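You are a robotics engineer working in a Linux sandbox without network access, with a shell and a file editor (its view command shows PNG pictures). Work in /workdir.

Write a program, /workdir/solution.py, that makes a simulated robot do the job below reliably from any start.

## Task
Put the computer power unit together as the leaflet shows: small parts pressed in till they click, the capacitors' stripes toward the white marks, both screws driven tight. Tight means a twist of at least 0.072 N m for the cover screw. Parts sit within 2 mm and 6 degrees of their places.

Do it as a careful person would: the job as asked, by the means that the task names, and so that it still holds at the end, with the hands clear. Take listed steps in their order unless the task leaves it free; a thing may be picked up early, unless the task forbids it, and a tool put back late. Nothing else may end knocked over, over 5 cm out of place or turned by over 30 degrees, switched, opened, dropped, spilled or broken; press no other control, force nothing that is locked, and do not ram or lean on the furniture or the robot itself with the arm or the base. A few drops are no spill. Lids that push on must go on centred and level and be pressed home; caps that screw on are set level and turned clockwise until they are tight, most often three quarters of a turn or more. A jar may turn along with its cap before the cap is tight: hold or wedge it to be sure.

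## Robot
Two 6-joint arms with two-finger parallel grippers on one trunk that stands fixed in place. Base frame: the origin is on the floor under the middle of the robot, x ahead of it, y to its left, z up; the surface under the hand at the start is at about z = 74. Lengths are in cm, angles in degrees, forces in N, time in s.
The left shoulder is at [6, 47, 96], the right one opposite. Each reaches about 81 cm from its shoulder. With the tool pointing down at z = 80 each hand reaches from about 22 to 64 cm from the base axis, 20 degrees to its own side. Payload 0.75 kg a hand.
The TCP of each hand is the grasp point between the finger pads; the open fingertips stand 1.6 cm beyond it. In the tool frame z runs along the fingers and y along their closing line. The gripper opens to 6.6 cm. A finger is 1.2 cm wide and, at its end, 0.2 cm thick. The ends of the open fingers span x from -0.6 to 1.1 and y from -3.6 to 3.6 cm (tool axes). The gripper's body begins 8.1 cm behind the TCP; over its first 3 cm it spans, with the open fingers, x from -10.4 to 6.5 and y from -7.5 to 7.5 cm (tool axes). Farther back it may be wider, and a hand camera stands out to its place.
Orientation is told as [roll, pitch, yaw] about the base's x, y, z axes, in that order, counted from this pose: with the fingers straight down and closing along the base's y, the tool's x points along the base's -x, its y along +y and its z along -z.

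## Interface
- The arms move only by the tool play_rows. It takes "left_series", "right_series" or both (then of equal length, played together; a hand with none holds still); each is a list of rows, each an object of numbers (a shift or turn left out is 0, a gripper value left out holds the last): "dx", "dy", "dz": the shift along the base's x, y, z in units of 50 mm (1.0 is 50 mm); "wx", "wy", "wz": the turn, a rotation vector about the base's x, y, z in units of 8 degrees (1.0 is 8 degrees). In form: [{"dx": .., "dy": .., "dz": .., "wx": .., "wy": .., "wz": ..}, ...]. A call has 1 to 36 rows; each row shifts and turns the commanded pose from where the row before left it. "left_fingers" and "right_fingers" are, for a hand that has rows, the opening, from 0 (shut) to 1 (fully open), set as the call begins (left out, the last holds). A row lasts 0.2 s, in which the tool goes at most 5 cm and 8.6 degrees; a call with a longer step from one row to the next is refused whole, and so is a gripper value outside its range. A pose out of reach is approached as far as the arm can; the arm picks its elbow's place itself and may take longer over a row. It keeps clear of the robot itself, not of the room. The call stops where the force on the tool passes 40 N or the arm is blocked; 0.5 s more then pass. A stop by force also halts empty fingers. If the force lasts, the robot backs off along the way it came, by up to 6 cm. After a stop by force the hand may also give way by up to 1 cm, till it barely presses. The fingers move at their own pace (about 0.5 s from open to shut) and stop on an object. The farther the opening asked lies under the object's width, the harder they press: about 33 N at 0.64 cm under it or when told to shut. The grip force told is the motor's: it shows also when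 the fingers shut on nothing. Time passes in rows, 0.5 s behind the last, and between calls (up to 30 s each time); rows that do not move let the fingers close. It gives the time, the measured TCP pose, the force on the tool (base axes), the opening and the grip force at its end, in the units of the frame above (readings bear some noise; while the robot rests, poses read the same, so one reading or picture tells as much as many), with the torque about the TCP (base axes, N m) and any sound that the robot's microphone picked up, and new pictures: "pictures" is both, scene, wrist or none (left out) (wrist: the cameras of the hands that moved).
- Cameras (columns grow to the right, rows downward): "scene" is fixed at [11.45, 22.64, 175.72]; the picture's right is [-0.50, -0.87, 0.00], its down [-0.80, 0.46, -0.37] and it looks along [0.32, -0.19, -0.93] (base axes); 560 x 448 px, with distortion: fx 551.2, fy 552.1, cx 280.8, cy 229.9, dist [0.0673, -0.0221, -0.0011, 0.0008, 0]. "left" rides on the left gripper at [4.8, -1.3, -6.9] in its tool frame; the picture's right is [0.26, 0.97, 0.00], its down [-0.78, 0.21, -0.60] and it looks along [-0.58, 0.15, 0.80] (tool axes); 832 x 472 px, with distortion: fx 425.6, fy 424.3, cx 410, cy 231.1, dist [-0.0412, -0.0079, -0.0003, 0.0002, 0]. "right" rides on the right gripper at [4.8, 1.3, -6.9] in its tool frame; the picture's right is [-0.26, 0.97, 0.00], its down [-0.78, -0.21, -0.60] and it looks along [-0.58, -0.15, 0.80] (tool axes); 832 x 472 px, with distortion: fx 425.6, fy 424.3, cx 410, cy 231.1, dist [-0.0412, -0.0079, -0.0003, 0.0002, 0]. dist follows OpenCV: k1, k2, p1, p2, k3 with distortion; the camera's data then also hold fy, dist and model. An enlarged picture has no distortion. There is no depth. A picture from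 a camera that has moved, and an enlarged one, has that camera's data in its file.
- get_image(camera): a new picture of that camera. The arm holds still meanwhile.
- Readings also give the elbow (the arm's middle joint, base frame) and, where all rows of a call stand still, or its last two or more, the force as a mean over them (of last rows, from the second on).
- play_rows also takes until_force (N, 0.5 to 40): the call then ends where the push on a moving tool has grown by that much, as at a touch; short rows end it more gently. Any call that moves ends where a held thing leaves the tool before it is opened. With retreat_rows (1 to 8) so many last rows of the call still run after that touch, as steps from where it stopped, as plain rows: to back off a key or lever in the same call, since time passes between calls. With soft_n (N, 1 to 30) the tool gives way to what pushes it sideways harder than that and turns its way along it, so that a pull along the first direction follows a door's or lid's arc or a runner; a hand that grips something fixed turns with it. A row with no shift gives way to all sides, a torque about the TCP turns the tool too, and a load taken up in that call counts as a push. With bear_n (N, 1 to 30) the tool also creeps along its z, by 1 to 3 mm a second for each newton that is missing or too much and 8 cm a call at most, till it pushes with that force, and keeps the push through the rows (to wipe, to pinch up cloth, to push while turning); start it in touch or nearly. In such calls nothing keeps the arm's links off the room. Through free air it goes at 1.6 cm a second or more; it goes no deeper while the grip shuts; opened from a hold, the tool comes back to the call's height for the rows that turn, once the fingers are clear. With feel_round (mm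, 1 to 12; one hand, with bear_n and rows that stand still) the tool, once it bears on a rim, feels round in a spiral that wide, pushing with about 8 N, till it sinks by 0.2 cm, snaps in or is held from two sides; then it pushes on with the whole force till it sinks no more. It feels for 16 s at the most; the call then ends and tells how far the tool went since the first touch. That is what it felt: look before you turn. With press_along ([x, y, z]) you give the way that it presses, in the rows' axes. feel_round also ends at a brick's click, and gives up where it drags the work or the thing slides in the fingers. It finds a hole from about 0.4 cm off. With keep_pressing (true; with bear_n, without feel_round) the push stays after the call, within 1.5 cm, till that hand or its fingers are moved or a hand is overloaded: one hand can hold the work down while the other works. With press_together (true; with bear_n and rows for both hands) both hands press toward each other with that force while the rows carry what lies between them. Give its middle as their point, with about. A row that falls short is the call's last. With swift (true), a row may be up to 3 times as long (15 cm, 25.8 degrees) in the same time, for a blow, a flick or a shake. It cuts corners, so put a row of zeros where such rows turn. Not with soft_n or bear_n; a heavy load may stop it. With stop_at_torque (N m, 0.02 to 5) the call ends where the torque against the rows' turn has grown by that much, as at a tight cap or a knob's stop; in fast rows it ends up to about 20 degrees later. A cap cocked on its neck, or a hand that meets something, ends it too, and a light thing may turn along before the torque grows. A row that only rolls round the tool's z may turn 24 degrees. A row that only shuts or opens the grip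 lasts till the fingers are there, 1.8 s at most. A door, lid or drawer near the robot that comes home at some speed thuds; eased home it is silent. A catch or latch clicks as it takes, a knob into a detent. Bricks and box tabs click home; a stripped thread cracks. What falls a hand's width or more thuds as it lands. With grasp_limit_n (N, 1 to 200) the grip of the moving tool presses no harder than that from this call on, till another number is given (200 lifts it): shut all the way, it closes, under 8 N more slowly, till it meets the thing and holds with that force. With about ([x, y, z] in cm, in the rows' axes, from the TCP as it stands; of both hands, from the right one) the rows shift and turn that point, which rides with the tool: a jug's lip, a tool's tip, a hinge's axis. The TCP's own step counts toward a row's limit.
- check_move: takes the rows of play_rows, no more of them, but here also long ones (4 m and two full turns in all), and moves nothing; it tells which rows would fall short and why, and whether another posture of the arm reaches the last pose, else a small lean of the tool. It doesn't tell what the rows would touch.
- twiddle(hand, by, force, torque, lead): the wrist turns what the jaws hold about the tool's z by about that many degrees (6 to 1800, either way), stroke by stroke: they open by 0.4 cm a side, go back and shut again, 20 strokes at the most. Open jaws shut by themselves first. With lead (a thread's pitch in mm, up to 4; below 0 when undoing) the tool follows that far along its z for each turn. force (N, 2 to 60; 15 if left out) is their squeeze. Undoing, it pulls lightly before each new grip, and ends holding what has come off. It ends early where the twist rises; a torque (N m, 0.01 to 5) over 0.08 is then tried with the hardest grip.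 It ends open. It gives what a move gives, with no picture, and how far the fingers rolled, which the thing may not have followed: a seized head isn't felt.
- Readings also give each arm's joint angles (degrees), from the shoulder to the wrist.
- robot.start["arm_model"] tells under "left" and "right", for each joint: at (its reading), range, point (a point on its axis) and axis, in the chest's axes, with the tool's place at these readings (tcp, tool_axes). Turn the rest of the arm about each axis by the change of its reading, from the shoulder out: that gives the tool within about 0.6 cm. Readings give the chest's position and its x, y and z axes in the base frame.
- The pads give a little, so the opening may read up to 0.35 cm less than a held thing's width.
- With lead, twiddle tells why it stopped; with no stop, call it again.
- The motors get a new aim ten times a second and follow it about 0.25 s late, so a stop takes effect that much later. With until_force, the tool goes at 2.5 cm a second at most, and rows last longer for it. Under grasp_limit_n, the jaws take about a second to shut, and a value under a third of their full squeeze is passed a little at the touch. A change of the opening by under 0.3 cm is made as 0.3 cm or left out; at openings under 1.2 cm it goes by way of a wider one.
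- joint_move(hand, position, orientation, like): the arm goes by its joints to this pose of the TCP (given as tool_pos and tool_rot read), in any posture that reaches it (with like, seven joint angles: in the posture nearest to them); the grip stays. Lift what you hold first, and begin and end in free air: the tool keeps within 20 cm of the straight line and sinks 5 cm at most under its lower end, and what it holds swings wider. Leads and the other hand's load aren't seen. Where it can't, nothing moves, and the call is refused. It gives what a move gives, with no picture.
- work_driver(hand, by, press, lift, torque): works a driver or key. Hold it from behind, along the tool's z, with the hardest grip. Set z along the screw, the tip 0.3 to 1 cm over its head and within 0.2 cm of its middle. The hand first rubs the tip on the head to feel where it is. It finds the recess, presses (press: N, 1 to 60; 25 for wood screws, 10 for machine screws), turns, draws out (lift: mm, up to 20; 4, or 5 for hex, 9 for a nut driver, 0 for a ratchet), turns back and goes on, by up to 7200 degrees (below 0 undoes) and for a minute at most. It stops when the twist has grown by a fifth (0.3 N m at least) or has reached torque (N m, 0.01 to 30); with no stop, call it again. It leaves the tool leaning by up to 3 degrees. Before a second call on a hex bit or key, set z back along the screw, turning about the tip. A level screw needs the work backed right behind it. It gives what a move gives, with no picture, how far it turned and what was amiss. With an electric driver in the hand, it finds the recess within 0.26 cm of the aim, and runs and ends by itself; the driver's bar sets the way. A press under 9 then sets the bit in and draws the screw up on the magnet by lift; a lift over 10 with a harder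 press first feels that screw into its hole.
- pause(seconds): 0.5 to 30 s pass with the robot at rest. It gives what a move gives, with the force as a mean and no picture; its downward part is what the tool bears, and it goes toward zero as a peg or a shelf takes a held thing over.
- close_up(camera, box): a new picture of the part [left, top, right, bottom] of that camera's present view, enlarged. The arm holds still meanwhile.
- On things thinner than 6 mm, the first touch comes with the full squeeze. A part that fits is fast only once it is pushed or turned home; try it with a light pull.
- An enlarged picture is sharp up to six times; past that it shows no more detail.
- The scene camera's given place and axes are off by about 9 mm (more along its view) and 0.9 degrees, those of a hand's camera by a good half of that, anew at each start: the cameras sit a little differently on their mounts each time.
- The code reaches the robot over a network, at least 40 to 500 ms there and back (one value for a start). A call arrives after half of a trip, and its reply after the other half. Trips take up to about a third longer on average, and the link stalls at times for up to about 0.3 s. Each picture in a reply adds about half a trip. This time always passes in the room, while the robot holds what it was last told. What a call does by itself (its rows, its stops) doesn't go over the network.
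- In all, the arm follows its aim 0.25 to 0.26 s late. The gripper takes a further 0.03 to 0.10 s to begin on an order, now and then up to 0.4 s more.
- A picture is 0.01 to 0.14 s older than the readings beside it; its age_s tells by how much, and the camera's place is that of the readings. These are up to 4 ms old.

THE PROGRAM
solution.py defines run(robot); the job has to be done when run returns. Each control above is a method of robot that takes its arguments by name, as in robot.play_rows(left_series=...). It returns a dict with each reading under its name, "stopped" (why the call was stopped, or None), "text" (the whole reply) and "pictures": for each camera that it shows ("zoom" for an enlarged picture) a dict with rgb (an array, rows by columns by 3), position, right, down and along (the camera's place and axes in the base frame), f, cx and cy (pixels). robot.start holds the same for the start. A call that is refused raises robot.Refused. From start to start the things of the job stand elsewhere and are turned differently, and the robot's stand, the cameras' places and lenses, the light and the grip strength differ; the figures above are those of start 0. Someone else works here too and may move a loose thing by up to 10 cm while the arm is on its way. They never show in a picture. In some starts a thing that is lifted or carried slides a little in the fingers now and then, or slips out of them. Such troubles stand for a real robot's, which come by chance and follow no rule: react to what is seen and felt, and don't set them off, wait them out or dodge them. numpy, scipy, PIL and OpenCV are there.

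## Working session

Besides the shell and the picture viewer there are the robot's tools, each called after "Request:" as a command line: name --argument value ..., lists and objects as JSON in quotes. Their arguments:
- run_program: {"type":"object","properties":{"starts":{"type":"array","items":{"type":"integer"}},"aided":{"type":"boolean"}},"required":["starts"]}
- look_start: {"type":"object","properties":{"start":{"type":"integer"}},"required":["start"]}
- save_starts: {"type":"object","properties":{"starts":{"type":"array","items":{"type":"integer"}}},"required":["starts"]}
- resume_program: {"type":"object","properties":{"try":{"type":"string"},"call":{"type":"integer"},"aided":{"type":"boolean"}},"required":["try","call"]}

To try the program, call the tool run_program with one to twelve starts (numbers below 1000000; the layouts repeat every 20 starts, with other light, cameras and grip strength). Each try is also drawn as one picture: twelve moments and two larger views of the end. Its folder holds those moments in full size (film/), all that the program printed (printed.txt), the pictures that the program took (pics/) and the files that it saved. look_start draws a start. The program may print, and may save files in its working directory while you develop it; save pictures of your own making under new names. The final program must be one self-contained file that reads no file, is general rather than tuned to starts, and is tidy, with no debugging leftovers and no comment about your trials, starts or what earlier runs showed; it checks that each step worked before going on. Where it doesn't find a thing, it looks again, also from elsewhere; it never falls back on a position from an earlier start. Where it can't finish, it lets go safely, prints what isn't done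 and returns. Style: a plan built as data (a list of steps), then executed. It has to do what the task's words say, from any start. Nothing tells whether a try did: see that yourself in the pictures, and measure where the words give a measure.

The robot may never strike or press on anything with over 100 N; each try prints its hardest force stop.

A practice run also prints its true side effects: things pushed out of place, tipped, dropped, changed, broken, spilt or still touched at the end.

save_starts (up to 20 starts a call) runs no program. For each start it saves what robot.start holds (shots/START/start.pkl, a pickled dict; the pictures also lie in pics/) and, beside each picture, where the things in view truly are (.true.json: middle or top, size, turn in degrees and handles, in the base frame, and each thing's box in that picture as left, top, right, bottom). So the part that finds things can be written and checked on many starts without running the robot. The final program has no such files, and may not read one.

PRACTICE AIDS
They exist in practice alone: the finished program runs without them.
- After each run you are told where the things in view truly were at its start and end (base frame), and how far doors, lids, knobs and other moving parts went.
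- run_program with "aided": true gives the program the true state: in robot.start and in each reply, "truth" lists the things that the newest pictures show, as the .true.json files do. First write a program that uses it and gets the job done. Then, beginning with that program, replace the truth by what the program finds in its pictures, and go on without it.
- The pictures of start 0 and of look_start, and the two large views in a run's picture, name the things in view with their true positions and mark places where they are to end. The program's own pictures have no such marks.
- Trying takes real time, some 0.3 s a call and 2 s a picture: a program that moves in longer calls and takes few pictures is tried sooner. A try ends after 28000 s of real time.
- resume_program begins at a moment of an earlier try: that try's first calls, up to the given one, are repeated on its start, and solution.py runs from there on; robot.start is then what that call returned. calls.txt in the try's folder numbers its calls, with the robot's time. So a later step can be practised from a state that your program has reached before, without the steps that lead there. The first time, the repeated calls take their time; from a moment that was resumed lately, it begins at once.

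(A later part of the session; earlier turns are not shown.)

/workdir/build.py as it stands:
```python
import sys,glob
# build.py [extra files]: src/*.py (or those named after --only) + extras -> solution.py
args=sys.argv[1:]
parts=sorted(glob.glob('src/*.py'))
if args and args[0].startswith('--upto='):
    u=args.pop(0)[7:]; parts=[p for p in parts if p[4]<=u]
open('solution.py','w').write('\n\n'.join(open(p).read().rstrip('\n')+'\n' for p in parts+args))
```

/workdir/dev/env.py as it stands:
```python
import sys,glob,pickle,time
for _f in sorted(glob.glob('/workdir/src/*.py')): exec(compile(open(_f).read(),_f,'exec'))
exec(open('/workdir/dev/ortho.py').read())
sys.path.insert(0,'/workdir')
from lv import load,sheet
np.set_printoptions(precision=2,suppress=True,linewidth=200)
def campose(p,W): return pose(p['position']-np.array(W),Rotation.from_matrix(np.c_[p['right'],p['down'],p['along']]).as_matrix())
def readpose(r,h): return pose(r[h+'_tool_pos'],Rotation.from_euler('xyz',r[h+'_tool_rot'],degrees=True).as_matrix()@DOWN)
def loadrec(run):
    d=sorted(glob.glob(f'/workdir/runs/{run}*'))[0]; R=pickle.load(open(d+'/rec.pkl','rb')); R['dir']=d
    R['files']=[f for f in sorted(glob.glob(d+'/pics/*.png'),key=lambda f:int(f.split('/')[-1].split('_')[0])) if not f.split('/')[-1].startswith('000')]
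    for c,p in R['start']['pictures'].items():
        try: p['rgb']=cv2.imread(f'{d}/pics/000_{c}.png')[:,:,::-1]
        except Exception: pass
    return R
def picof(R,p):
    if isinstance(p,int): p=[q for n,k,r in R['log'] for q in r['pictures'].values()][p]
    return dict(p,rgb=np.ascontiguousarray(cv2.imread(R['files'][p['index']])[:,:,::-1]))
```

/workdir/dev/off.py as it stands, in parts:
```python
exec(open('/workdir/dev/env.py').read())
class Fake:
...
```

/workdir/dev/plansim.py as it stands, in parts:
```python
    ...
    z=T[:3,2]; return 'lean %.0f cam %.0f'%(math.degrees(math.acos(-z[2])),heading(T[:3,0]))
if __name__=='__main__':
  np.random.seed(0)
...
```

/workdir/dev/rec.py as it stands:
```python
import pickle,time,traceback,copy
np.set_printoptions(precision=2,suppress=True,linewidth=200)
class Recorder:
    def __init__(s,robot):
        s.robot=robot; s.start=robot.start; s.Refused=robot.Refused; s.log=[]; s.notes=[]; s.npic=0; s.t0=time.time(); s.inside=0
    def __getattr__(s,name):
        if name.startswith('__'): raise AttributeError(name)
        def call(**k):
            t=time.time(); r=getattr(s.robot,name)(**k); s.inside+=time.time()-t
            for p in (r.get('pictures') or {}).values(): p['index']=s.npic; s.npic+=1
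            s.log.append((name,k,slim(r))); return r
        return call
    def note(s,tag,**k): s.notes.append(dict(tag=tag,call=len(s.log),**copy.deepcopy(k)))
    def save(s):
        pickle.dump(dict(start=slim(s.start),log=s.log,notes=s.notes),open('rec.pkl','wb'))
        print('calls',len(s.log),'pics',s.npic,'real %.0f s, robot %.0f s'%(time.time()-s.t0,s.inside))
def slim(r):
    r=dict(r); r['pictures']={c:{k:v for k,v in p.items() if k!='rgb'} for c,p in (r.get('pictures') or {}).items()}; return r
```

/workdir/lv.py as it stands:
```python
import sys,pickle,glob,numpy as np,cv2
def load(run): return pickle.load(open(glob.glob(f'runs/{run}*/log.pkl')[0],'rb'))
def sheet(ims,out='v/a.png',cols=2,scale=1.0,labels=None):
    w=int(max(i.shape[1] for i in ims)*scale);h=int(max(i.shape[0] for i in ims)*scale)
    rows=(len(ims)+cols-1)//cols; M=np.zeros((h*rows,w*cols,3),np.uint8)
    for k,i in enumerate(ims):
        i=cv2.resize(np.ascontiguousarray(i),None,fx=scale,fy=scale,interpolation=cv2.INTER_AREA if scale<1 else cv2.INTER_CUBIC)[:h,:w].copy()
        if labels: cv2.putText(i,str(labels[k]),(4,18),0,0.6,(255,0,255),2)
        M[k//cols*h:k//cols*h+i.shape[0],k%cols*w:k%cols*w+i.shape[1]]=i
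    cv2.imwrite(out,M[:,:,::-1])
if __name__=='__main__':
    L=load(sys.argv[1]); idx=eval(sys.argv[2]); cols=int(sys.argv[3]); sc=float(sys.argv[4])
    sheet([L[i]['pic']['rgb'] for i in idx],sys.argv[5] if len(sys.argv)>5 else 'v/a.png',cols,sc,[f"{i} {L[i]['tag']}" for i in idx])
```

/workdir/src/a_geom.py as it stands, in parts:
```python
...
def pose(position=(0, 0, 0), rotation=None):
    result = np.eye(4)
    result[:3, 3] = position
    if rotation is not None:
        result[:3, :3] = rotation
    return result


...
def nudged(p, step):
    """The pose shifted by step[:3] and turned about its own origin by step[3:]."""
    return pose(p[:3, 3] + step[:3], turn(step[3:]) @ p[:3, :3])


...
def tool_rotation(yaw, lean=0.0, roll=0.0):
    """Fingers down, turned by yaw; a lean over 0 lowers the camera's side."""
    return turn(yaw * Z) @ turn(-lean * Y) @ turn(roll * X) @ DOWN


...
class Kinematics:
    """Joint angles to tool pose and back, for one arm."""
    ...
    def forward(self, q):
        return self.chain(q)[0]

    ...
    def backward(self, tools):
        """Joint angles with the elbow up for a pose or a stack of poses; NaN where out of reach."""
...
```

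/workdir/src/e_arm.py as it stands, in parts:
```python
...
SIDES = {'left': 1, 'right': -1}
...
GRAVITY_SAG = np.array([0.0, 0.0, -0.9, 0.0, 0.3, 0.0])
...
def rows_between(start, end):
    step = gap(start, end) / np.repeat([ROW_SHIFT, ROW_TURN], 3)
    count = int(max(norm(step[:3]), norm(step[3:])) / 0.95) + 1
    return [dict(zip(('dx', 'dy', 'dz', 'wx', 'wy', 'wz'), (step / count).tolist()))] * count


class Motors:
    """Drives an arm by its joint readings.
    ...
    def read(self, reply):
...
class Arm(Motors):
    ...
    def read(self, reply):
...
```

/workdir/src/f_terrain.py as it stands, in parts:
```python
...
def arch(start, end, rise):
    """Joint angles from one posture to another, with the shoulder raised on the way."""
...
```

```bash
cd /workdir && cat src/f_terrain.py src/i_grasp.py; cat runs/014_start0/printed.txt | head -60; head -5 runs/014_start0/calls.txt; tail -3 runs/014_start0/calls.txt
```

```text
# ---------------------------------------------------------------- keeping clear

MARGINS = np.array([0.1, 0.2, 0.4, 0.8, 1.5, 2.5, 4.5])


def lattice(xs, ys, zs, spacing):
    """Points on the faces of a box."""
    axes = [np.linspace(a, b, int(math.ceil((b - a) / spacing)) + 1) for a, b in (xs, ys, zs)]
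    points = corners(*axes)
    return points[((points == points.min(0)) | (points == points.max(0))).any(1)]


def finger_outline():
    """Points on the finger of the +y side, with the grade of margin that each needs."""
    points = []
    for z in (1.6, 1.25, 0.9, 0.45, 0.0, -0.6, -1.2, -2.0, -2.8, -3.6):
        part = (1.6 - z) / 5.2
        for x in np.linspace(-0.2 - 1.8 * part, 0.8 + 1.2 * part, 3 + int(3 * part)):
            points += [(x, y, z, 0 if z > -0.1 else 1) for y in (0.5 * part, 0.16 + 2.25 * part)]
    knuckle = lattice((-2.8, 2.8), (0.55, 3.2), (-7.0, -4.5), 1.4)
    return np.vstack([points, np.c_[knuckle, np.full(len(knuckle), 2)]])


FINGER = finger_outline()
PALM = np.vstack([np.c_[points, np.full(len(points), grade)] for points, grade in (
    (lattice((-3.1, 3.1), (-7.5, 7.5), (-9.6, -7.2), 1.6), 3),
    (lattice((3.1, 6.5), (-2.6, 2.6), (-9.6, -6.9), 1.8), 3),
    (lattice((-2.1, 2.1), (-2.1, 2.1), (-2.3, 0), 1.5) @ turn(-25 * Y) + (-8.25, 0, -10.4), 3),
    (lattice((-3.0, 3.0), (-3.0, 3.0), (-22.0, -10.0), 3.0), 4))])


def hand_outline(opening):
    finger = FINGER + (0, opening / 2, 0, 0)
    return np.vstack([finger, finger * (1, -1, 1, 1), PALM])


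def surface_points(mesh, count):
    """Points strewn evenly over a mesh, the face of each, and the area that each stands for."""
    a, b, c = (mesh.points[mesh.faces[:, k]] for k in range(3))
    areas = np.cumsum(np.linalg.norm(np.cross(b - a, c - a), axis=1) / 2)
    face = np.searchsorted(areas, (np.arange(count) + 0.5) / count * areas[-1])
    u, v = np.sqrt(np.arange(count) * 0.7549 % 1)[:, None], (np.arange(count) * 0.5698 % 1)[:, None]
    return a[face] * (1 - u) + b[face] * u * (1 - v) + c[face] * u * v, face, areas[-1] / count


class Terrain:
    """How high things stand over each spot. What clears it may also rise straight up."""

    CELL, CORNER, SHAPE = 0.1, np.array([-40.0, -60.0]), (800, 1200)

    def __init__(self, things):
        heights = np.full(self.SHAPE, -1.2, np.float32)
        tops = np.vstack([carry(place, mesh.points)[mesh.faces[mesh.normals @ place[2, :3] > -0.01]]
                          for mesh, place in things])
        outlines = np.rint((tops[..., 1::-1] - self.CORNER[::-1]) / self.CELL * 16).astype(np.int32)
        levels = tops[..., 2].max(1)
        for k in np.argsort(levels):
            cv2.fillConvexPoly(heights, outlines[k], float(levels[k]), shift=4)
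        self.heights, self.grown = heights, np.empty((len(MARGINS), *self.SHAPE), np.float32)
        reached = 0
        for grade, margin in enumerate(MARGINS):
            for reached in range(reached + 1, round(margin / self.CELL) + 1):
                shape = cv2.MORPH_CROSS if reached % 2 else cv2.MORPH_RECT
                heights = cv2.dilate(heights, cv2.getStructuringElement(shape, (3, 3)))
            self.grown[grade] = heights + 0.8 * margin

    def cells(self, points):
        cells = np.clip((points[..., :2] - self.CORNER) / self.CELL + 0.5, 0, np.subtract(self.SHAPE, 1)).astype(int)
        return cells[..., 0], cells[..., 1]

    def room(self, points, grades):
        """How far each point lies over the terrain grown by the margin of its grade."""
        return points[..., 2] - self.grown[(np.minimum(grades, len(MARGINS) - 1), *self.cells(points))]

    def clearance(self, tools, outline, extra=0):
        """The least room of an outline, for each of a stack of poses."""
        points = outline[:, :3] @ np.swapaxes(tools[:, :3, :3], 1, 2) + tools[:, None, :3, 3]
        return self.room(points, outline[:, 3].astype(int) + extra).min(1)

    def forearm_clearance(self, arm, joints):
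        swing, upper = np.radians(arm.kinematics.sense * joints[:, 0]), np.radians(joints[:, 1] + UPPER_ARM_BEND)
        lower = np.radians(joints[:, 1] + joints[:, 2])
        along = np.linspace(0.3, 1.0, 6) * FOREARM
        out = UPPER_ARM * np.sin(upper)[:, None] + np.sin(lower)[:, None] * along
        up = UPPER_ARM * np.cos(upper)[:, None] + np.cos(lower)[:, None] * along
        points = np.stack([out * np.cos(swing)[:, None], out * np.sin(swing)[:, None], up - 2.0], -1)
        return self.room(carry(arm.ends()[0], points + arm.kinematics.shoulder), 6).min(1)

    def in_sight(self, eyes, target):
        """Whether the target can be seen from each of these places."""
        rays = eyes - target
        steps = np.arange(1.0, 20.0, 0.2)[:, None, None] * rays / np.linalg.norm(rays, axis=1, keepdims=True) + target
        return (steps[..., 2] > self.heights[self.cells(steps)]).all(0)


def strain(joints):
    """How awkward postures are; infinite where the arm cannot hold them or steer well."""
    with np.errstate(invalid='ignore'):
        slack = np.minimum(joints - JOINT_LOW, JOINT_HIGH - joints).min(-1)
        stretch = joints[..., 2] - UPPER_ARM_BEND
        usable = (slack > 3) & (stretch > 14) & (joints[..., 4] > 12)
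        cost = (np.maximum(35 - stretch, 0) / 20)**2 + (np.maximum(30 - joints[..., 4], 0) / 18)**2
        cost += (np.maximum(15 - slack, 0) / 12)**2 + (joints[..., 3] / 150)**2
    return np.where(usable, cost, np.inf)


def eased(count):
    return (1 - np.cos(np.linspace(0, np.pi, count + 1)[1:])) / 2


def straight(arm, start, end, pace=1.0):
    """Joint angles along the straight line between two poses, a row apart."""
    step = gap(start, end)
    count = int(1.6 * max(norm(step[:3]) / pace, norm(step[3:]) / (3 * pace))) + 1
    return arm.joints_for(np.array([nudged(start, step * part) for part in eased(count)]))


def arch(start, end, rise):
    """Joint angles from one posture to another, with the shoulder raised on the way."""
    count = int(1.6 * max(np.abs((end - start) * (2.2, 2.2, 1.5, 1, 1, 0.7)).max() / 9, rise / 3)) + 2
    parts = eased(count)
    path = start + parts[:, None] * (end - start)
    lift = rise * 2 * np.sqrt(parts * (1 - parts))
    path[:, 1] -= lift
    path[:, 4] = np.clip(path[:, 4] + lift * np.cos(np.radians(path[:, 3])), 5, JOINT_HIGH[4] - 3)
    return path


def way_to(arm, goal, terrain, outline):
    """Joint angles that lead to a pose: straight up, over everything, and straight down."""
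    def stairs(tool):
        lifts = np.array([0.0, 1.5, 3.0, 5.0, 7.0, 9.0, 12.0])
        tools = np.array([shifted(tool, lift * Z) for lift in lifts])
        joints = arm.joints_for(tools)
        fine = (terrain.clearance(tools, outline, 2) > 0) & (joints[:, 2] > UPPER_ARM_BEND + 8)
        fine &= (joints > JOINT_LOW).all(1) & (joints < JOINT_HIGH).all(1)
        return list(zip(lifts[fine], tools[fine], joints[fine]))[:3]

    start = arm.tool()
    choices = [(up[0] + down[0] + 0.7 * rise, up, down, rise)
               for up in stairs(start) for down in stairs(goal) for rise in (0, 4, 8, 13, 19, 27)]
    for _, up, down, rise in sorted(choices, key=lambda choice: choice[0]):
        path = arch(up[2], down[2], rise)
        dense = np.linspace(np.vstack([up[2], path[:-1]]), path, 3, endpoint=False).reshape(-1, 6)
        tools = np.array([arm.tool(joints) for joints in dense])
        away = np.minimum(*[np.linalg.norm(tools[:, :3, 3] - end[1][:3, 3], axis=1) for end in (up, down)]) > 4
        if (terrain.clearance(tools, outline, 2).min() > -0.1 and terrain.forearm_clearance(arm, dense).min() > 0
                and (terrain.clearance(tools, outline, 3)[away] > 0).all()):
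            return [*(straight(arm, start, up[1]) if up[0] else ()), *path,
                    *(straight(arm, down[1], goal) if down[0] else ())]
    return None
# ---------------------------------------------------------------- choosing grasps

# The fingers close on point along one of the axes. Their tips go one of the depths past
# it, and they lean about the closing line by up to lean from the part's own upright.
Grip = namedtuple('Grip', 'point axes width depths lean')
Grasp = namedtuple('Grasp', 'tool point axis width cost')
Move = namedtuple('Move', 'arm grasp target final')

ALL_ROUND = [turn(angle * Z) @ X for angle in range(0, 180, 15)]
GRIPS = {
    'board': [Grip((-0.09, -0.64, 2.9), [X], 2.92, (0.7,), 45)],
    'fuse': [Grip((0, 0, 0), [turn(angle * Y) @ X for angle in (0, -10, 10, -20, 20)], 0.62, (0.45,), 30)],
    'choke': [Grip((0, 0, 1.95), [X], 2.7, (0.5, 0.25, 0.1), 135), Grip((0, 0, 2.4), [Y], 1.1, (0.7,), 30)],
    'card': [Grip((0, 0, 3.7), [X], 0.52, (0.7,), 45)],
    'capacitor': [Grip((0, 0, 2.9), ALL_ROUND, 2.1, (0.9, 0.55, 0.3), 135)],
    'fan': [Grip((0, 0, 7.5), [Y], 2.52, (0.5, 0.25), 45)],
    'cover': [Grip((0, 0, 8.6), [X], 3.78, (0.65, 0.45), 30), Grip((0, 0, 8.6), [Y], 5.68, (0.65, 0.45), 30)],
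    'screw': [Grip((0, 0, 1.36), [X], 0.9, (0.3, 0.15, 0.0), 135)],
}
PAD_MIDDLE, FINGER_END, LEAST_PLAY = 0.3, 1.6, 0.35
STEEPEST_LEAN, RESTAGING = 62, 2.5


def is_upright(place):
    return place[2, 2] > 0.9


def grasps_of(kind, upright):
    """Poses of the tool in a part's own axes."""
    grasps = []
    for grip in GRIPS[kind]:
        most = min(grip.lean, 45) if upright else grip.lean
        for axis in grip.axes if upright or kind == 'fuse' else grip.axes[:1]:
            for lean in np.arange(-most, most + 1, 7.5):
                along = turn(lean * axis) @ unit(axis * axis[2] - Z)
                for side in (axis, -axis):
                    rotation = np.c_[np.cross(side, along), side, along]
                    for rank, depth in enumerate(grip.depths[:1] if upright and len(grip.axes) > 5 else grip.depths):
                        tool = pose(grip.point - rotation @ (PAD_MIDDLE, 0, FINGER_END - depth), rotation)
                        grasps.append(Grasp(tool, np.array(grip.point), side, grip.width, 0.25 * rank + 0.3 * (grip.width > 5)))
    return grasps


def grasp_costs(arm, terrain, places, grasps, lift, banned):
    """How awkward each grasp is for a part at each of these places; infinite where it cannot be."""
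    tools = places[:, None] @ np.array([grasp.tool for grasp in grasps])
    leans = np.degrees(np.arccos(np.clip(-tools[..., 2, 2], -1, 1)))
    cost = np.where(leans < STEEPEST_LEAN, (leans / 45)**4 + (leans / 60)**2 + (tools[..., 2, 1] / 0.4)**2, np.inf)
    for side, tool in banned:
        near = (np.abs(tools[..., :3, :3] - tool[:3, :3]).max((-1, -2)) < 0.1) & (np.abs(tools - tool)[..., 3].max(-1) < 1.5)
        cost[near & (side == arm.side)] += 6
    widths = np.array([grasp.width for grasp in grasps]) + np.zeros(cost.shape)
    for width in np.unique(widths):
        rows, columns = np.nonzero(np.isfinite(cost) & (widths == width))
        for first in range(0, len(rows), 2000):
            mine = rows[first:first + 2000], columns[first:first + 2000]
            cost[mine] += stance_costs(arm, terrain, tools[mine], min(width + 2 * LEAST_PLAY, FULL_OPENING), lift)
    return cost


def stance_costs(arm, terrain, tools, opening, lift):
    joints = arm.joints_for(tools)
    cost = 0.5 * (strain(joints) + strain(arm.joints_for(tools + lift * np.outer(np.r_[Z, 0], (0, 0, 0, 1)))))
    outline = hand_outline(opening)
    fine = np.flatnonzero(np.isfinite(cost))
    cost[fine[terrain.forearm_clearance(arm, joints[fine]) < 0]] = np.inf
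    for extra, penalty in ((0, np.inf), (1, 1.0), (2, 0.3)):
        fine = np.flatnonzero(np.isfinite(cost))
        raised = outline + np.outer(outline[:, 3] == 0, (0, 0, -0.8 * (MARGINS[extra] - MARGINS[0]), 0))
        cost[fine[terrain.clearance(tools[fine], raised, extra) < 0]] += penalty
    return cost


def staging_places(kind, terrain, rests):
    """Poses in which a part can be set down on free stretches of the bench."""
    free = cv2.distanceTransform(np.uint8(np.abs(terrain.heights) < 0.05), cv2.DIST_L2, 3) * terrain.CELL
    free, places = np.minimum(cv2.blur(free, (5, 5)), 4.5), []
    points = surface_points(MESHES[kind], 60)[0]
    while True:
        _, room, _, (column, row) = cv2.minMaxLoc(free)
        if room < 1.8:
            return np.array(places).reshape(-1, 4, 4)
        cv2.circle(free, (column, row), 50, 0, -1)
        spot = (*(terrain.CORNER + terrain.CELL * np.array([row, column])), 0)
        for place in [pose(spot, turn(yaw * Z)) @ rest for rest in rests for yaw in range(0, 360, 15)]:
            if terrain.grown[(2, *terrain.cells(carry(place, points)))].max() < 0.8 * MARGINS[2] + 0.05:
                places.append(place)


def plan_move(scene, name, goals, lift, banned, straight_from=lambda place: True):
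    """The first move on the cheapest way of a part to one of its goals, set down in between where need be."""
    kind, here = kind_of(name), scene.pose_of(name)
    grasps, arms = grasps_of(kind, is_upright(here) and kind != 'screw'), list(scene.arms.values())

    def costs(places, height, **changes):
        return np.hstack([grasp_costs(arm, scene.terrain(arm, **changes), places, grasps, height, banned) for arm in arms])

    start = costs(here[None], 3.0)[0] + np.tile([grasp.cost for grasp in grasps], len(arms))
    ends = costs(goals, lift, without=[name], added=[(MESHES[kind], goals[0])])
    total = start + ends.min(0) + (0 if straight_from(here) else np.inf)
    best = int(np.argmin(total))
    move, least = Move(arms[best // len(grasps)], grasps[best % len(grasps)], goals[np.argmin(ends[:, best])], True), total[best]
    if kind in LOOSE and least > start.min() + ends.min() + RESTAGING:
        places = staging_places(kind, scene.terrain(arms[0], without=[name]), LOOSE[kind][1])
        stops = costs(places, 3.0, without=[name]) + 0.01 * np.linalg.norm(places[:, :3, 3] - here[:3, 3], axis=1)[:, None]
        again = stops + np.tile([grasp.cost for grasp in grasps], len(arms)) + RESTAGING
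        onward = direct = np.where([straight_from(place) for place in places], (again + ends.min(0)).min(1), np.inf)
        for _ in range(2):
            onward = np.minimum(direct, (again + (stops + onward[:, None]).min(0, initial=np.inf)).min(1))
        ways = start + stops + onward[:, None]
        if ways.min(initial=np.inf) < least:
            stop, best = np.unravel_index(np.argmin(ways), ways.shape)
            move, least = Move(arms[best // len(grasps)], grasps[best % len(grasps)], places[stop], False), ways.min()
    if not np.isfinite(least):
        raise Trouble(f'no grasp takes the {name} to its place')
    return move, least
missing []
case [ 1.   -0.14  4.16] -0; board [ 5.97 17.11  3.35] -0; fuse [-11.5   16.99   1.1 ] -0; card [-11.53  26.49   2.62] -0; driver [ -8.76 -31.11  10.28] 0; fan [-7.12 31.89  4.  ] -105; capacitor 1 [10.01 35.66  0.87] -56; choke [ 1.07 32.07  0.68] 32; cover [  4.93 -23.39   4.62] 159; capacitor 2 [-10.07  -8.67   1.03] -105; screw 1 [ -7.34 -25.35   0.38] 16; screw 2 [-4.84 -9.61  0.41] 52; SNAP surveyed call 62
  pick error [-0.01  0.03  0.1  -0.31  0.48 -0.04] opening 4.52
  grip 2.96 33.0
  held board [   0.73 1566.65] [ 0.    0.02 -0.04 -0.11  0.08  0.18] bg [   0.75 2214.6 ]
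SNAP picked call 82
  held board [  0.72 781.5 ] [-0.    0.    0.    0.03 -0.05  0.01] bg [   0.75 1110.85]
8.0 e0 [-0.21 -0.12  0.15] e [-0.06  0.14 -0.18  0.22  0.13  0.1 ] F [ 13.4 -14.5  -4. ] 0
  held board [  0.72 801.3 ] [-0.    0.    0.    0.04 -0.02 -0.  ] bg [   0.76 1135.1 ]
6.2 e0 [ 0.03  0.03 -0.42] e [-0.12  0.11 -0.22  0.09  0.51  0.1 ] F [-3.   4.1 -1.1] 0
4.8 e0 [-0.02  0.11  0.22] e [-0.13  0.02  0.04  0.41  0.26  0.02] F [ 4.9 -7.  -6.5] 0
  held board [  0.72 771.1 ] [ 0.    0.   -0.   -0.   -0.01 -0.03] bg [   0.73 1061.3 ]
2.5 e0 [ 0.49 -0.2   0.14] e [ 0.3  -0.28  0.24 -0.54 -0.64  0.06] F [ 2.7 -2.6 -5.3] 0
  held board [  0.73 767.3 ] [ 0.01 -0.   -0.    0.07  0.13 -0.08] bg [   0.72 1006.1 ]
1.3 e0 [-0.02 -0.17  0.11] e [ 0.01 -0.03  0.18  0.13 -0.15 -0.14] F [-7.2  7.8 -0.5] 0
0.8 e0 [-0.15  0.17 -0.35] e [-0.15  0.17 -0.35  0.52  0.37  0.16] F [ 0.1  1.5 -0.8] 0
0.5 e0 [ 0.15  0.04 -0.17] e [ 0.15  0.04 -0.17  0.11  0.27 -0.05] F [-6.5  9.1  0. ] 0
0.2 e0 [ 0.15  0.03 -0.45] e [ 0.15  0.03 -0.45  0.22  0.07 -0.06] F [-7.5  5.   1.1] 0
0 e0 [ 0.13  0.02 -0.42] e [ 0.13  0.02 -0.42  0.32 -0.02  0.03] F [-8.3  6.7  0.1] 0
-0.2 e0 [ 0.18  0.02 -0.42] e [ 0.18  0.02 -0.42  0.23 -0.22 -0.07] F [-10.    9.4   0.1] 0
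  held board [  0.74 763.55] [ 0.01  0.    0.   -0.02  0.1  -0.06] bg [  0.73 997.  ]
rel [-0.14  0.04  0.19 -0.24  0.21 -0.11]
4 True [ 0.13 -0.03 -0.06  0.24 -0.21  0.11] [-4.39  2.56  4.12] 0
8 True [ 0.13 -0.02 -0.04  0.14 -0.11  0.21] [ 2.08 -5.96  8.35] 0
12 True [ 0.13 -0.02 -0.04  0.24 -0.11  0.21] [ 6.32 -9.8  12.16] 0
16 True [ 0.12 -0.02 -0.04  0.24 -0.01  0.2 ] [ 6.66 -9.42 14.81] 0
20 True [ 0.12 -0.01 -0.03  0.34 -0.    0.2 ] [ 4.7  -7.53 18.46] 0
0 True [ 0.12 -0.03 -0.05  0.24 -0.    0.1 ] [-0.09 -2.33  0.8 ] 0
.2, 0.2, 0.2]
right_mean force: [0.15, -0.04, 0.31]
right_moment: [-0.01, -0.02, -0.05]
right_gripper_width: 6.6
right_finger_force: 0.0
right_joint angles: [-5.7, -25.7, 0.0, 104.4, 3.3, 101.9, -6.2]
right_elbow: [-1.59, -46.18, 125.6]
left joints allow a turn about the tool's z of: [310.0, -30.0]
chest position: [-0.01, 0.02, 96.01]
chest axes: [[1.0, 0.0, 0.0], [0.0, 1.0, 0.0], [0.0, 0.0, 1.0]]
  held board [  0.74 781.35] [-0.01 -0.01 -0.01  0.09 -0.17 -0.  ] bg [   0.74 1036.6 ]
rel [-0.11  0.04  0.06 -0.08 -0.03 -0.16]
rel [-0.08  0.05  0.04  0.25  0.35 -0.01]
SNAP board call 138
calls 138 pics 46 real 191 s, robot 164 s
1 6.8 s play_rows
2 9.2 s play_rows
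3 11.1 s play_rows
4 11.4 s get_image
5 13.5 s play_rows
136 229.5 s play_rows
137 229.9 s get_image
138 230.4 s close_up
```

```bash
cd /workdir && export OMP_NUM_THREADS=1 OPENBLAS_NUM_THREADS=1 && cat > dev/leads.py <<'EOF'
exec(open('/workdir/dev/env.py').read())
def leads(run,side,off=np.zeros(6)):
    R=loadrec(run); K=Kinematics((6.0,47.0*SIDES[side],96.0),-SIDES[side])
    C=K.forward(K.backward(readpose(R['start'],side))+off); out=[]
    for i,(n,k,r) in enumerate(R['log']):
        if n!='play_rows' or side+'_series' not in k: continue
        for row in k[side+'_series']:
            C=nudged(C,np.array([row.get(a,0) for a in('dx','dy','dz','wx','wy','wz')])*np.repeat([5,8],3))
        q=K.backward(readpose(r,side)); out.append((i+1,len(k[side+'_series']),K.backward(C),q,np.array(r.get(side+'_mean force',r[side+'_force'])),r['stopped']))
    return out
if __name__=='__main__':
    o=leads(sys.argv[1],sys.argv[2],GRAVITY_SAG); a,b=int(sys.argv[3]),int(sys.argv[4])
    for p,(i,n,qc,q,F,st) in zip(o,o[1:]):
        if a<=i<=b: print(i,n,'dc',qc-p[2],'dq',q-p[3],'lead',qc-q,st or '')
    print(q)
EOF
python3 dev/leads.py 014 left 63 138
```

```text
63 26 dc [ 31.33  62.21 -26.75   0.39 -35.53 121.95] dq [ 31.61  61.94 -25.49  -0.82 -35.11 122.4 ] lead [ 0.27 -0.07 -1.11  0.64 -0.5  -0.2 ] 
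66 6 dc [-0.74  1.75  1.75  0.42 -2.87  0.14] dq [-0.13  1.53  1.41  0.4  -3.64  0.14] lead [-0.33  0.16 -0.77  0.66  0.27 -0.2 ] 
67 2 dc [-0.01 -1.28 -0.99  0.1  -0.11  0.  ] dq [-0.05  0.01 -0.33  0.04  0.18  0.02] lead [-0.29 -1.13 -1.43  0.73 -0.02 -0.22] 
68 2 dc [-0.    0.   -0.01  0.1   0.17 -0.59] dq [-0.   -0.   -0.09  0.    0.09 -0.  ] lead [-0.29 -1.12 -1.35  0.82  0.06 -0.81] 
69 2 dc [ 0.   -0.   -0.    0.    0.21 -0.  ] dq [ 0.    0.02 -0.04  0.    0.02  0.  ] lead [-0.29 -1.15 -1.31  0.82  0.24 -0.81] 
70 2 dc [ 0.   -0.   -0.   -0.01  0.05  0.01] dq [ 0.01 -0.05  0.03 -0.06 -0.06  0.04] lead [-0.3  -1.1  -1.34  0.87  0.36 -0.84] 
71 2 dc [ 0.    0.    0.   -0.03 -0.02  0.02] dq [-0.04 -0.02 -0.06  0.1   0.02 -0.09] lead [-0.26 -1.08 -1.28  0.74  0.32 -0.73] 
72 2 dc [-0.    0.   -0.    0.18  0.09 -0.12] dq [ 0.02 -0.06  0.06 -0.06 -0.09  0.04] lead [-0.27 -1.02 -1.34  0.99  0.5  -0.89] 
73 2 dc [ 0.    0.    0.   -0.04 -0.07  0.04] dq [ 0.    0.   -0.05  0.    0.05  0.  ] lead [-0.28 -1.03 -1.29  0.94  0.38 -0.85] 
75 5 dc [ 0.7   1.88  1.3   0.05 -1.64  0.68] dq [ 0.37  0.71  0.76 -0.04 -1.68  0.42] lead [ 0.04  0.14 -0.75  1.03  0.43 -0.59] 
76 2 dc [-0.   -0.   -0.   -1.09 -0.13  0.21] dq [-0.06  0.3   0.01 -0.41  0.26 -0.05] lead [ 0.1  -0.16 -0.76  0.35  0.04 -0.33] 
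77 2 dc [-0.    0.   -0.   -0.04 -0.39 -0.14] dq [-0.01  0.05  0.05 -0.51 -0.42  0.05] lead [ 0.11 -0.2  -0.82  0.82  0.07 -0.52] 
78 2 dc [ 0.   -0.    0.01  0.66  0.33  0.12] dq [ 0.04  0.    0.04  0.42 -0.02  0.23] lead [ 0.07 -0.21 -0.84  1.07  0.42 -0.63] 
79 5 dc [0. 0. 0. 0. 0. 0.] dq [-0.01  0.03 -0.03  0.16  0.04  0.  ] lead [ 0.08 -0.23 -0.81  0.91  0.38 -0.64] 
80 11 dc [-0.02 -3.81 -2.01 -0.01  4.03  0.02] dq [ 0.05 -1.92 -1.48 -0.07  4.54  0.1 ] lead [ 0.01 -2.12 -1.34  0.96 -0.13 -0.72] 
83 11 dc [ 17.65  12.99 -32.23   0.34  20.23  17.81] dq [ 17.78  11.56 -32.26   0.62  20.5   17.47] lead [-0.11 -0.7  -1.3   0.67 -0.4  -0.38] 
84 3 dc [-0.81 -0.82  1.19 -0.46 -0.93 -0.69] dq [-0.43  0.12 -0.13 -0.21 -0.69 -0.3 ] lead [-0.49 -1.64  0.01  0.42 -0.64 -0.77] 
86 2 dc [-0.   -0.   -0.    0.73  0.35 -0.1 ] dq [-0.01 -0.12  0.32  0.31  0.06 -0.05] lead [-0.48 -1.52 -0.31  0.84 -0.35 -0.82] 
87 2 dc [-0.    0.    0.01  0.21 -0.43 -0.03] dq [-0.    0.06  0.27  0.19 -0.56 -0.02] lead [-0.47 -1.58 -0.57  0.86 -0.22 -0.83] 
88 2 dc [ 0.85 -0.56  0.6  -0.86 -0.43  0.8 ] dq [ 0.22  0.04  1.19 -0.48 -0.97  0.2 ] lead [ 0.15 -2.18 -1.16  0.48  0.32 -0.24] 
89 5 dc [ 0.04  0.03 -0.75 -0.06  0.27  0.03] dq [ 0.05 -0.17 -0.14 -0.04  0.67  0.14] lead [ 0.14 -1.98 -1.77  0.46 -0.08 -0.35] 
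90 4 dc [-0.02 -0.4  -0.59  0.01 -0.29 -0.63] dq [-0.04 -0.05 -0.84 -0.17 -0.31 -0.52] lead [ 0.16 -2.33 -1.52  0.64 -0.07 -0.46] 
91 2 dc [ 0.01 -0.01  0.02  0.43  0.58  0.84] dq [ 0.02  0.   -0.12  0.31  0.39  0.28] lead [ 0.15 -2.34 -1.38  0.76  0.12  0.1 ] 
92 2 dc [ 0.   -0.   -0.   -0.41  0.16  0.08] dq [ 0.03 -0.37  0.03 -0.1  -0.    0.04] lead [ 0.12 -1.97 -1.41  0.45  0.28  0.15] 
93 8 dc [-0.02  1.62  3.55 -0.05 -3.49  0.06] dq [ 0.02 -0.02  3.06 -0.03 -3.32 -0.01] lead [ 0.08 -0.33 -0.91  0.43  0.11  0.22] 
95 3 dc [-0.58 -0.13 -0.44 -0.03  0.51 -0.1 ] dq [-0.1  -0.03  0.11 -0.3   0.59  0.14] lead [-0.39 -0.44 -1.46  0.71  0.03 -0.02] 
96 3 dc [ 0.64  0.03 -0.03  0.58 -0.56 -0.59] dq [ 0.04  0.1  -0.15  0.63 -0.21  0.04] lead [ 0.21 -0.51 -1.35  0.67 -0.32 -0.65] 
97 3 dc [ 0.01  0.03 -0.43 -0.65 -0.1  -0.02] dq [ 0.01  0.07 -0.12 -0.34 -0.49 -0.03] lead [ 0.21 -0.55 -1.65  0.35  0.07 -0.65] 
98 3 dc [ 0.    0.02 -0.32 -0.02  0.65  0.  ] dq [ 0.01  0.03 -0.38 -0.03  0.85 -0.1 ] lead [ 0.2  -0.56 -1.59  0.35 -0.13 -0.55] 
99 3 dc [-0.01 -0.04  0.86  0.01 -0.73 -0.01] dq [ 0.    0.05 -0.07 -0.05 -0.54  0.02] lead [ 0.18 -0.64 -0.67  0.41 -0.32 -0.58] 
100 3 dc [-0.01  0.   -0.01  0.3   0.34 -0.01] dq [ 0.11  0.3  -0.01 -0.07  0.57  0.01] lead [ 0.07 -0.94 -0.68  0.78 -0.54 -0.6 ] 
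101 2 dc [ 0.01 -0.    0.01 -0.58 -0.41  0.66] dq [-0.01  0.06 -0.06 -0.19 -0.55  0.04] lead [ 0.08 -1.   -0.6   0.39 -0.4   0.03] 
102 7 dc [-1.13 -1.39  3.51  0.68 -3.   -1.08] dq [-0.32 -0.32  4.19 -0.02 -3.88 -0.21] lead [-0.73 -2.07 -1.29  1.08  0.48 -0.84] 
103 2 dc [ 0.01 -0.    0.01 -0.77 -0.5   0.53] dq [-0.29  0.04 -0.13  0.01  0.24  0.1 ] lead [-0.44 -2.11 -1.14  0.31 -0.26 -0.41] 
104 2 dc [-0.01  0.01 -0.01  0.9   0.12 -0.9 ] dq [-0.03  0.   -0.11  0.44  0.06 -0.64] lead [-0.41 -2.11 -1.05  0.76 -0.2  -0.68] 
105 2 dc [ 0.01 -0.01  0.01  0.13  0.16  0.58] dq [ 0.02 -0.02 -0.02 -0.08 -0.03  0.14] lead [-0.43 -2.09 -1.02  0.98 -0.01 -0.24] 
106 2 dc [-0.01  0.   -0.01 -0.03  0.03 -0.54] dq [ 0.01 -0.07  0.12  0.07 -0.12 -0.01] lead [-0.44 -2.02 -1.15  0.88  0.14 -0.77] 
107 2 dc [ 0.    0.    0.    0.12 -0.11 -0.01] dq [ 0.    0.01 -0.05 -0.01 -0.1   0.  ] lead [-0.44 -2.02 -1.1   1.    0.12 -0.78] 
108 2 dc [-0.   -0.   -0.   -0.    0.03 -0.02] dq [-0.04 -0.03 -0.02 -0.01 -0.09 -0.03] lead [-0.4  -1.99 -1.07  1.01  0.25 -0.77] 
109 2 dc [ 0.    0.    0.    0.07  0.02 -0.01] dq [ 0.01 -0.06  0.1   0.02  0.23 -0.  ] lead [-0.41 -1.94 -1.18  1.06  0.03 -0.78] 
110 9 dc [ 0.7   2.69  2.2  -0.1  -2.77  0.68] dq [ 0.23  1.32  2.23  0.29 -2.5   0.1 ] lead [ 0.07 -0.57 -1.21  0.67 -0.24 -0.19] 
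112 3 dc [-0.69  0.46 -0.67 -0.7   0.44  0.09] dq [-0.34  0.28  0.01 -0.43 -0.12 -0.01] lead [-0.29 -0.38 -1.89  0.41  0.32 -0.09] 
113 4 dc [ 0.85  0.2  -0.01  0.34  0.01 -0.  ] dq [ 0.41  0.29 -0.32 -0.04  0.39  0.22] lead [ 0.15 -0.48 -1.58  0.79 -0.06 -0.31] 
114 4 dc [-0.76 -1.15 -0.08  0.02 -0.25 -0.63] dq [-0.1   0.02 -0.32 -0.02  0.02 -0.1 ] lead [-0.51 -1.64 -1.35  0.83 -0.33 -0.84] 
115 3 dc [-0.06  0.   -0.    0.    0.   -0.02] dq [-0.14 -0.06  0.   -0.02 -0.22 -0.14] lead [-0.42 -1.58 -1.36  0.86 -0.1  -0.72] 
116 3 dc [ 0.69 -0.05 -0.   -0.01  0.4   0.62] dq [ 0.   -0.01 -0.03  0.07 -0.04 -0.02] lead [ 0.27 -1.61 -1.33  0.78  0.34 -0.08] 
117 3 dc [ 0.   -0.03 -0.    0.07  0.    0.  ] dq [ 0.08  0.01 -0.07  0.    0.05  0.08] lead [ 0.19 -1.66 -1.27  0.85  0.28 -0.16] 
118 3 dc [ 0.    0.03  0.   -0.    0.15  0.05] dq [-0.01 -0.03 -0.06  0.18  0.5  -0.06] lead [ 0.2  -1.59 -1.21  0.66 -0.07 -0.05] 
119 5 dc [ 0.07  2.13 -0.05 -0.41 -2.03  0.05] dq [ 0.03  1.14 -0.06 -0.28 -1.69  0.24] lead [ 0.25 -0.6  -1.2   0.53 -0.41 -0.23] 
121 2 dc [-0.01  0.01 -0.01  0.58 -0.21 -0.69] dq [ 0.04  0.15 -0.21  0.22 -0.02 -0.03] lead [ 0.2  -0.74 -1.    0.9  -0.6  -0.9 ] 
122 3 dc [ 0.07  0.31  0.03 -0.51 -0.15  0.01] dq [ 0.06 -0.04  0.03 -0.12 -0.62 -0.2 ] lead [ 0.22 -0.39 -0.99  0.52 -0.13 -0.69] 
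123 4 dc [ 0.04  0.21  0.88 -0.1  -0.11  0.73] dq [ 0.23  0.07  0.83 -0.2  -0.52  0.51] lead [ 0.03 -0.25 -0.94  0.62  0.28 -0.47] 
124 3 dc [-0.8   0.27 -0.62  0.44  0.34 -0.79] dq [-0.1   0.04 -0.04  0.23  0.05 -0.17] lead [-0.67 -0.01 -1.52  0.83  0.57 -1.09] 
125 4 dc [-0.1   0.17  0.08 -0.39 -0.45 -0.14] dq [-0.08  0.18  0.12  0.15 -0.31 -0.22] lead [-0.68 -0.02 -1.56  0.29  0.43 -1.  ] 
126 4 dc [-0.01  0.16  0.09 -0.01 -0.15  0.6 ] dq [-0.    0.32 -0.21  0.09  0.1   0.07] lead [-0.69 -0.19 -1.25  0.2   0.19 -0.47] 
128 3 dc [ 0.01  0.44  0.35 -0.03 -0.02  0.  ] dq [-0.    0.15 -0.02 -0.   -0.12  0.  ] lead [-0.68  0.11 -0.88  0.17  0.29 -0.47] 
129 3 dc [ 0.01  0.44  0.35 -0.03 -0.02  0.  ] dq [ 0.06  0.04 -0.04 -0.15  0.01  0.01] lead [-0.72  0.51 -0.48  0.29  0.27 -0.47] 
130 3 dc [ 0.01  0.44  0.35 -0.03 -0.02  0.  ] dq [-0.02 -0.06  0.13  0.07 -0.14 -0.04] lead [-0.68  1.02 -0.26  0.2   0.39 -0.42] 
131 3 dc [ 0.01  0.44  0.35 -0.03 -0.02  0.  ] dq [ 0.03 -0.06  0.11 -0.08 -0.12  0.06] lead [-0.7   1.52 -0.01  0.25  0.49 -0.48] 
132 3 dc [ 0.01  0.44  0.35 -0.03 -0.02  0.  ] dq [-0.02 -0.06  0.13  0.07 -0.15 -0.04] lead [-0.66  2.02  0.21  0.16  0.62 -0.43] 
133 3 dc [-0.07 -2.22 -1.76  0.13  0.08 -0.01] dq [ 0.02  0.03 -0.1  -0.07  0.15  0.14] lead [-0.75 -0.23 -1.45  0.36  0.56 -0.58] 
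135 3 dc [0. 0. 0. 0. 0. 0.] dq [-0.26  0.03 -0.06 -0.19  0.39 -0.01] lead [-0.49 -0.26 -1.4   0.55  0.16 -0.57] 
136 18 dc [-0.03 -4.95 -3.45 -0.01  7.37  0.04] dq [-0.24 -3.36 -3.41  0.1   7.47 -0.32] lead [-0.27 -1.85 -1.44  0.44  0.07 -0.21] 
[ 47.97  48.33  54.2   -1.25  78.28 139.33]
```

```bash
cd /workdir && cat > dev/x6.py <<'EOF'
def run(robot):
    robot=Recorder(robot); rng=np.random.default_rng(1)
    try:
        m=Motors(robot,'left'); K=m.kinematics
        qc=m.joints.copy()
        def cmd(seq):
            nonlocal qc
            tools=[K.forward(q+GRAVITY_SAG) for q in [qc,*seq]]
            rows=[row for a,b in zip(tools,tools[1:]) for row in rows_between(a,b)]
            for f in range(0,len(rows),36): m.read(robot.play_rows(left_series=rows[f:f+36]))
            qc=np.array(seq[-1])
        for P in ((46,6,89),(30,22,86)):
            goal=K.backward(pose(P,tool_rotation(-20)))
            cmd(list(arch(qc,goal,3))+[goal]*3)
            L=[]
            for s in (1,-1,-1,1,1,-1,-1,1):
                g=qc+s*np.array([1.5,1.6,1.6,1.5,1.5,1.5])*np.array([1,-1,1,1,1,1]); cmd(list(np.linspace(qc,g,4)[1:])+[g]*5); L.append(qc-m.joints)
            L=np.array(L); mid=L.mean(0); print(L,mid)
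            robot.note('mid',mid=mid,L=L)
            scale=np.array([1.6,2.2,1.8,2.0,1.4,1.4]); home=m.joints.copy()
            for mode in ['pulse']*70+['step']*40:
                q0=m.joints.copy(); A=rng.uniform(0.15,1,6)*scale*np.where(rng.uniform(size=6)<0.5+0.3*np.clip(home-q0,-1.5,1.5),1,-1)
                n=q0+mid
                if mode=='pulse': cmd([n,n+A,n,n])
                else: A*=0.7; cmd([n,n+A,n+A,n+A,n+A,n,n])
                robot.note('trial',mode=mode,A=A,q0=q0,q1=m.joints.copy(),P=P)
    except Exception: traceback.print_exc()
    robot.save()
EOF
python3 build.py dev/rec.py dev/hooks.py dev/x6.py
```

```text
(no output)
```

Request:
run_program --starts '[0]'

```text
start 0: the program ran to its end; ended at 469 s after 238 calls; force stops 0; side effects: none; picture: runs/015_start0/film.png
truly, at the start (base frame, cm): supply board middle [48.5, 22.6, 78.6], turned -90.0 degrees; case fan middle [35.4, 37.4, 79.2], turned 164.0 degrees; supply cover middle [47.4, -17.9, 79.8], turned 69.0 degrees; ceramic fuse middle [31.0, 22.5, 76.3], turned -90.0 degrees; copper choke middle [43.6, 37.6, 75.8], turned -58.0 degrees; control card middle [31.0, 32.0, 77.8], turned -90.0 degrees; capacitor middle [32.5, -3.2, 76.3], turned 76.0 degrees; capacitor middle [52.4, 41.1, 76.3], turned -55.0 degrees; cover screw middle [37.7, -4.1, 75.5], turned -167.0 degrees; cover screw middle [35.2, -19.8, 75.5], turned 155.0 degrees; cross screwdriver middle [33.8, -25.9, 85.4], turned -115.0 degrees; steel supply case middle [43.5, 5.4, 79.3], turned -90.0 degrees; brown work board middle [42.5, 5.5, 78.3], turned -90.0 degrees; power unit leaflet middle [72.1, 3.7, 87.3], turned -86.0 degrees
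truly, at the end (base frame, cm): supply board middle [48.5, 22.6, 78.6], turned -90.0 degrees; case fan middle [35.4, 37.4, 79.2], turned 164.0 degrees; supply cover middle [47.4, -17.9, 79.8], turned 69.0 degrees; ceramic fuse middle [31.0, 22.5, 76.3], turned -90.0 degrees; copper choke middle [43.6, 37.6, 75.8], turned -58.0 degrees; control card middle [31.0, 32.0, 77.8], turned -90.0 degrees; capacitor middle [32.5, -3.2, 76.3], turned 76.0 degrees; capacitor middle [52.4, 41.1, 76.3], turned -55.0 degrees; cover screw middle [37.7, -4.1, 75.5], turned -167.0 degrees; cover screw middle [35.2, -19.8, 75.5], turned 155.0 degrees; cross screwdriver middle [33.8, -25.9, 85.4], turned -115.0 degrees; brown work board middle [42.5, 5.5, 78.3], turned -90.0 degrees; steel supply case middle [43.5, 5.4, 79.3], turned -90.0 degrees; power unit leaflet middle [72.1, 3.7, 87.3], turned -86.0 degrees
[[ 0.27 -1.02 -0.73  0.01  0.3   0.32]
 [-0.18  0.43 -1.5  -0.26  0.75 -0.07]
 [-0.26  1.25 -2.54 -0.26  1.32 -0.15]
 [ 0.33 -0.43 -1.63  0.02  1.39  0.43]
 [ 0.32 -0.38 -2.42 -0.09  1.63  0.3 ]
 [-0.1   0.81 -2.31 -0.3   0.87 -0.08]
 [ 0.06  1.3  -2.95 -0.49  1.68  0.08]
 [ 0.33 -0.19 -2.37 -0.03  1.8   0.24]] [ 0.1   0.22 -2.06 -0.18  1.22  0.13]
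[[ 0.44 -0.75  0.47  0.22  0.27  0.52]
 [-0.02  0.39 -0.23 -0.56 -0.61  0.12]
 [ 0.04  0.38 -0.59 -0.43  0.09  0.36]
 [ 0.52 -0.47  0.06 -0.23  0.5   0.76]
 [ 0.44 -0.42  0.19 -0.17  0.28  0.55]
 [ 0.13  0.67 -0.55 -0.56 -0.58  0.37]
 [ 0.13  0.4  -0.41 -0.38 -0.02  0.42]
 [ 0.8  -0.65  0.2  -0.34  0.35  1.01]] [ 0.31 -0.05 -0.11 -0.31  0.03  0.51]
calls 238 pics 0 real 225 s, robot 225 s
```

```bash
cd /workdir && export OMP_NUM_THREADS=1 OPENBLAS_NUM_THREADS=1 && python3 -c "import matplotlib; print(matplotlib.__version__)"; cat > dev/plot.py <<'EOF'
import numpy as np,cv2
def panel(series,title='',size=(330,230),xlim=None,ylim=None):
    W,H=size; im=np.full((H,W,3),255,np.uint8); xs=np.concatenate([np.ravel(s[0]) for s in series]); ys=np.concatenate([np.ravel(s[1]) for s in series])
    xlim=xlim or (xs.min()-1e-6,xs.max()+1e-6); ylim=ylim or (ys.min()-1e-6,ys.max()+1e-6)
    P=lambda x,y:(int(30+(x-xlim[0])/(xlim[1]-xlim[0])*(W-40)),int(H-18-(y-ylim[0])/(ylim[1]-ylim[0])*(H-36)))
    def ticks(a,b):
        s=10**np.floor(np.log10((b-a)/3)); s*=[1,2,5][int(np.searchsorted([2,5],(b-a)/3/s))]; return np.arange(np.ceil(a/s),b/s)*s
    for t in ticks(*xlim): cv2.line(im,P(t,ylim[0]),P(t,ylim[1]),(150,)*3 if abs(t)<1e-9 else (225,)*3); cv2.putText(im,'%g'%round(t,4),(P(t,0)[0]-8,H-4),0,0.33,(0,0,0))
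    for t in ticks(*ylim): cv2.line(im,P(xlim[0],t),P(xlim[1],t),(150,)*3 if abs(t)<1e-9 else (225,)*3); cv2.putText(im,'%g'%round(t,4),(1,P(0,t)[1]+3),0,0.33,(0,0,0))
    C=[(200,0,0),(0,0,220),(0,140,0),(0,130,200),(160,0,160),(0,0,0)]
    for k,s in enumerate(series):
        pts=[P(x,y) for x,y in zip(np.ravel(s[0]),np.ravel(s[1]))]
        for p in pts: cv2.circle(im,p,2,C[k%6],-1)
        if len(s)>2: cv2.polylines(im,[np.array(pts)],False,C[k%6])
    cv2.putText(im,title,(34,12),0,0.42,(0,0,0)); return im
def grid(ims,cols,out):
    ims=ims+[ims[0]*0+255]*(-len(ims)%cols); cv2.imwrite(out,np.vstack([np.hstack(ims[i:i+cols]) for i in range(0,len(ims),cols)]))
EOF
rm -f v/a.png; python3 - <<'EOF'
exec(open('/workdir/dev/env.py').read()); exec(open('/workdir/dev/plot.py').read())
R=loadrec('015'); T=[n for n in R['notes'] if n['tag']=='trial']; ims=[]
for P in ((46,6,89),(30,22,86)):
  for j in range(6):
    S=[]
    for mode in('pulse','step'):
        t=[n for n in T if n['mode']==mode and n['P']==P]; S.append(([n['A'][j] for n in t],[(n['q1']-n['q0'])[j] for n in t]))
    ims.append(panel(S,f'{P} J{j+1}'))
grid(ims,3,'v/a.png'); print(T[0]['q0'],T[-1]['q0'])
EOF
```

```text
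[45.37 52.13 42.02  0.03 86.6  25.47] [ 44.55  10.87 118.1    0.78  53.29  24.87]Traceback (most recent call last):
  File "<string>", line 1, in <module>
    import matplotlib; print(matplotlib.__version__)
    ^^^^^^^^^^^^^^^^^
ModuleNotFoundError: No module named 'matplotlib'
```

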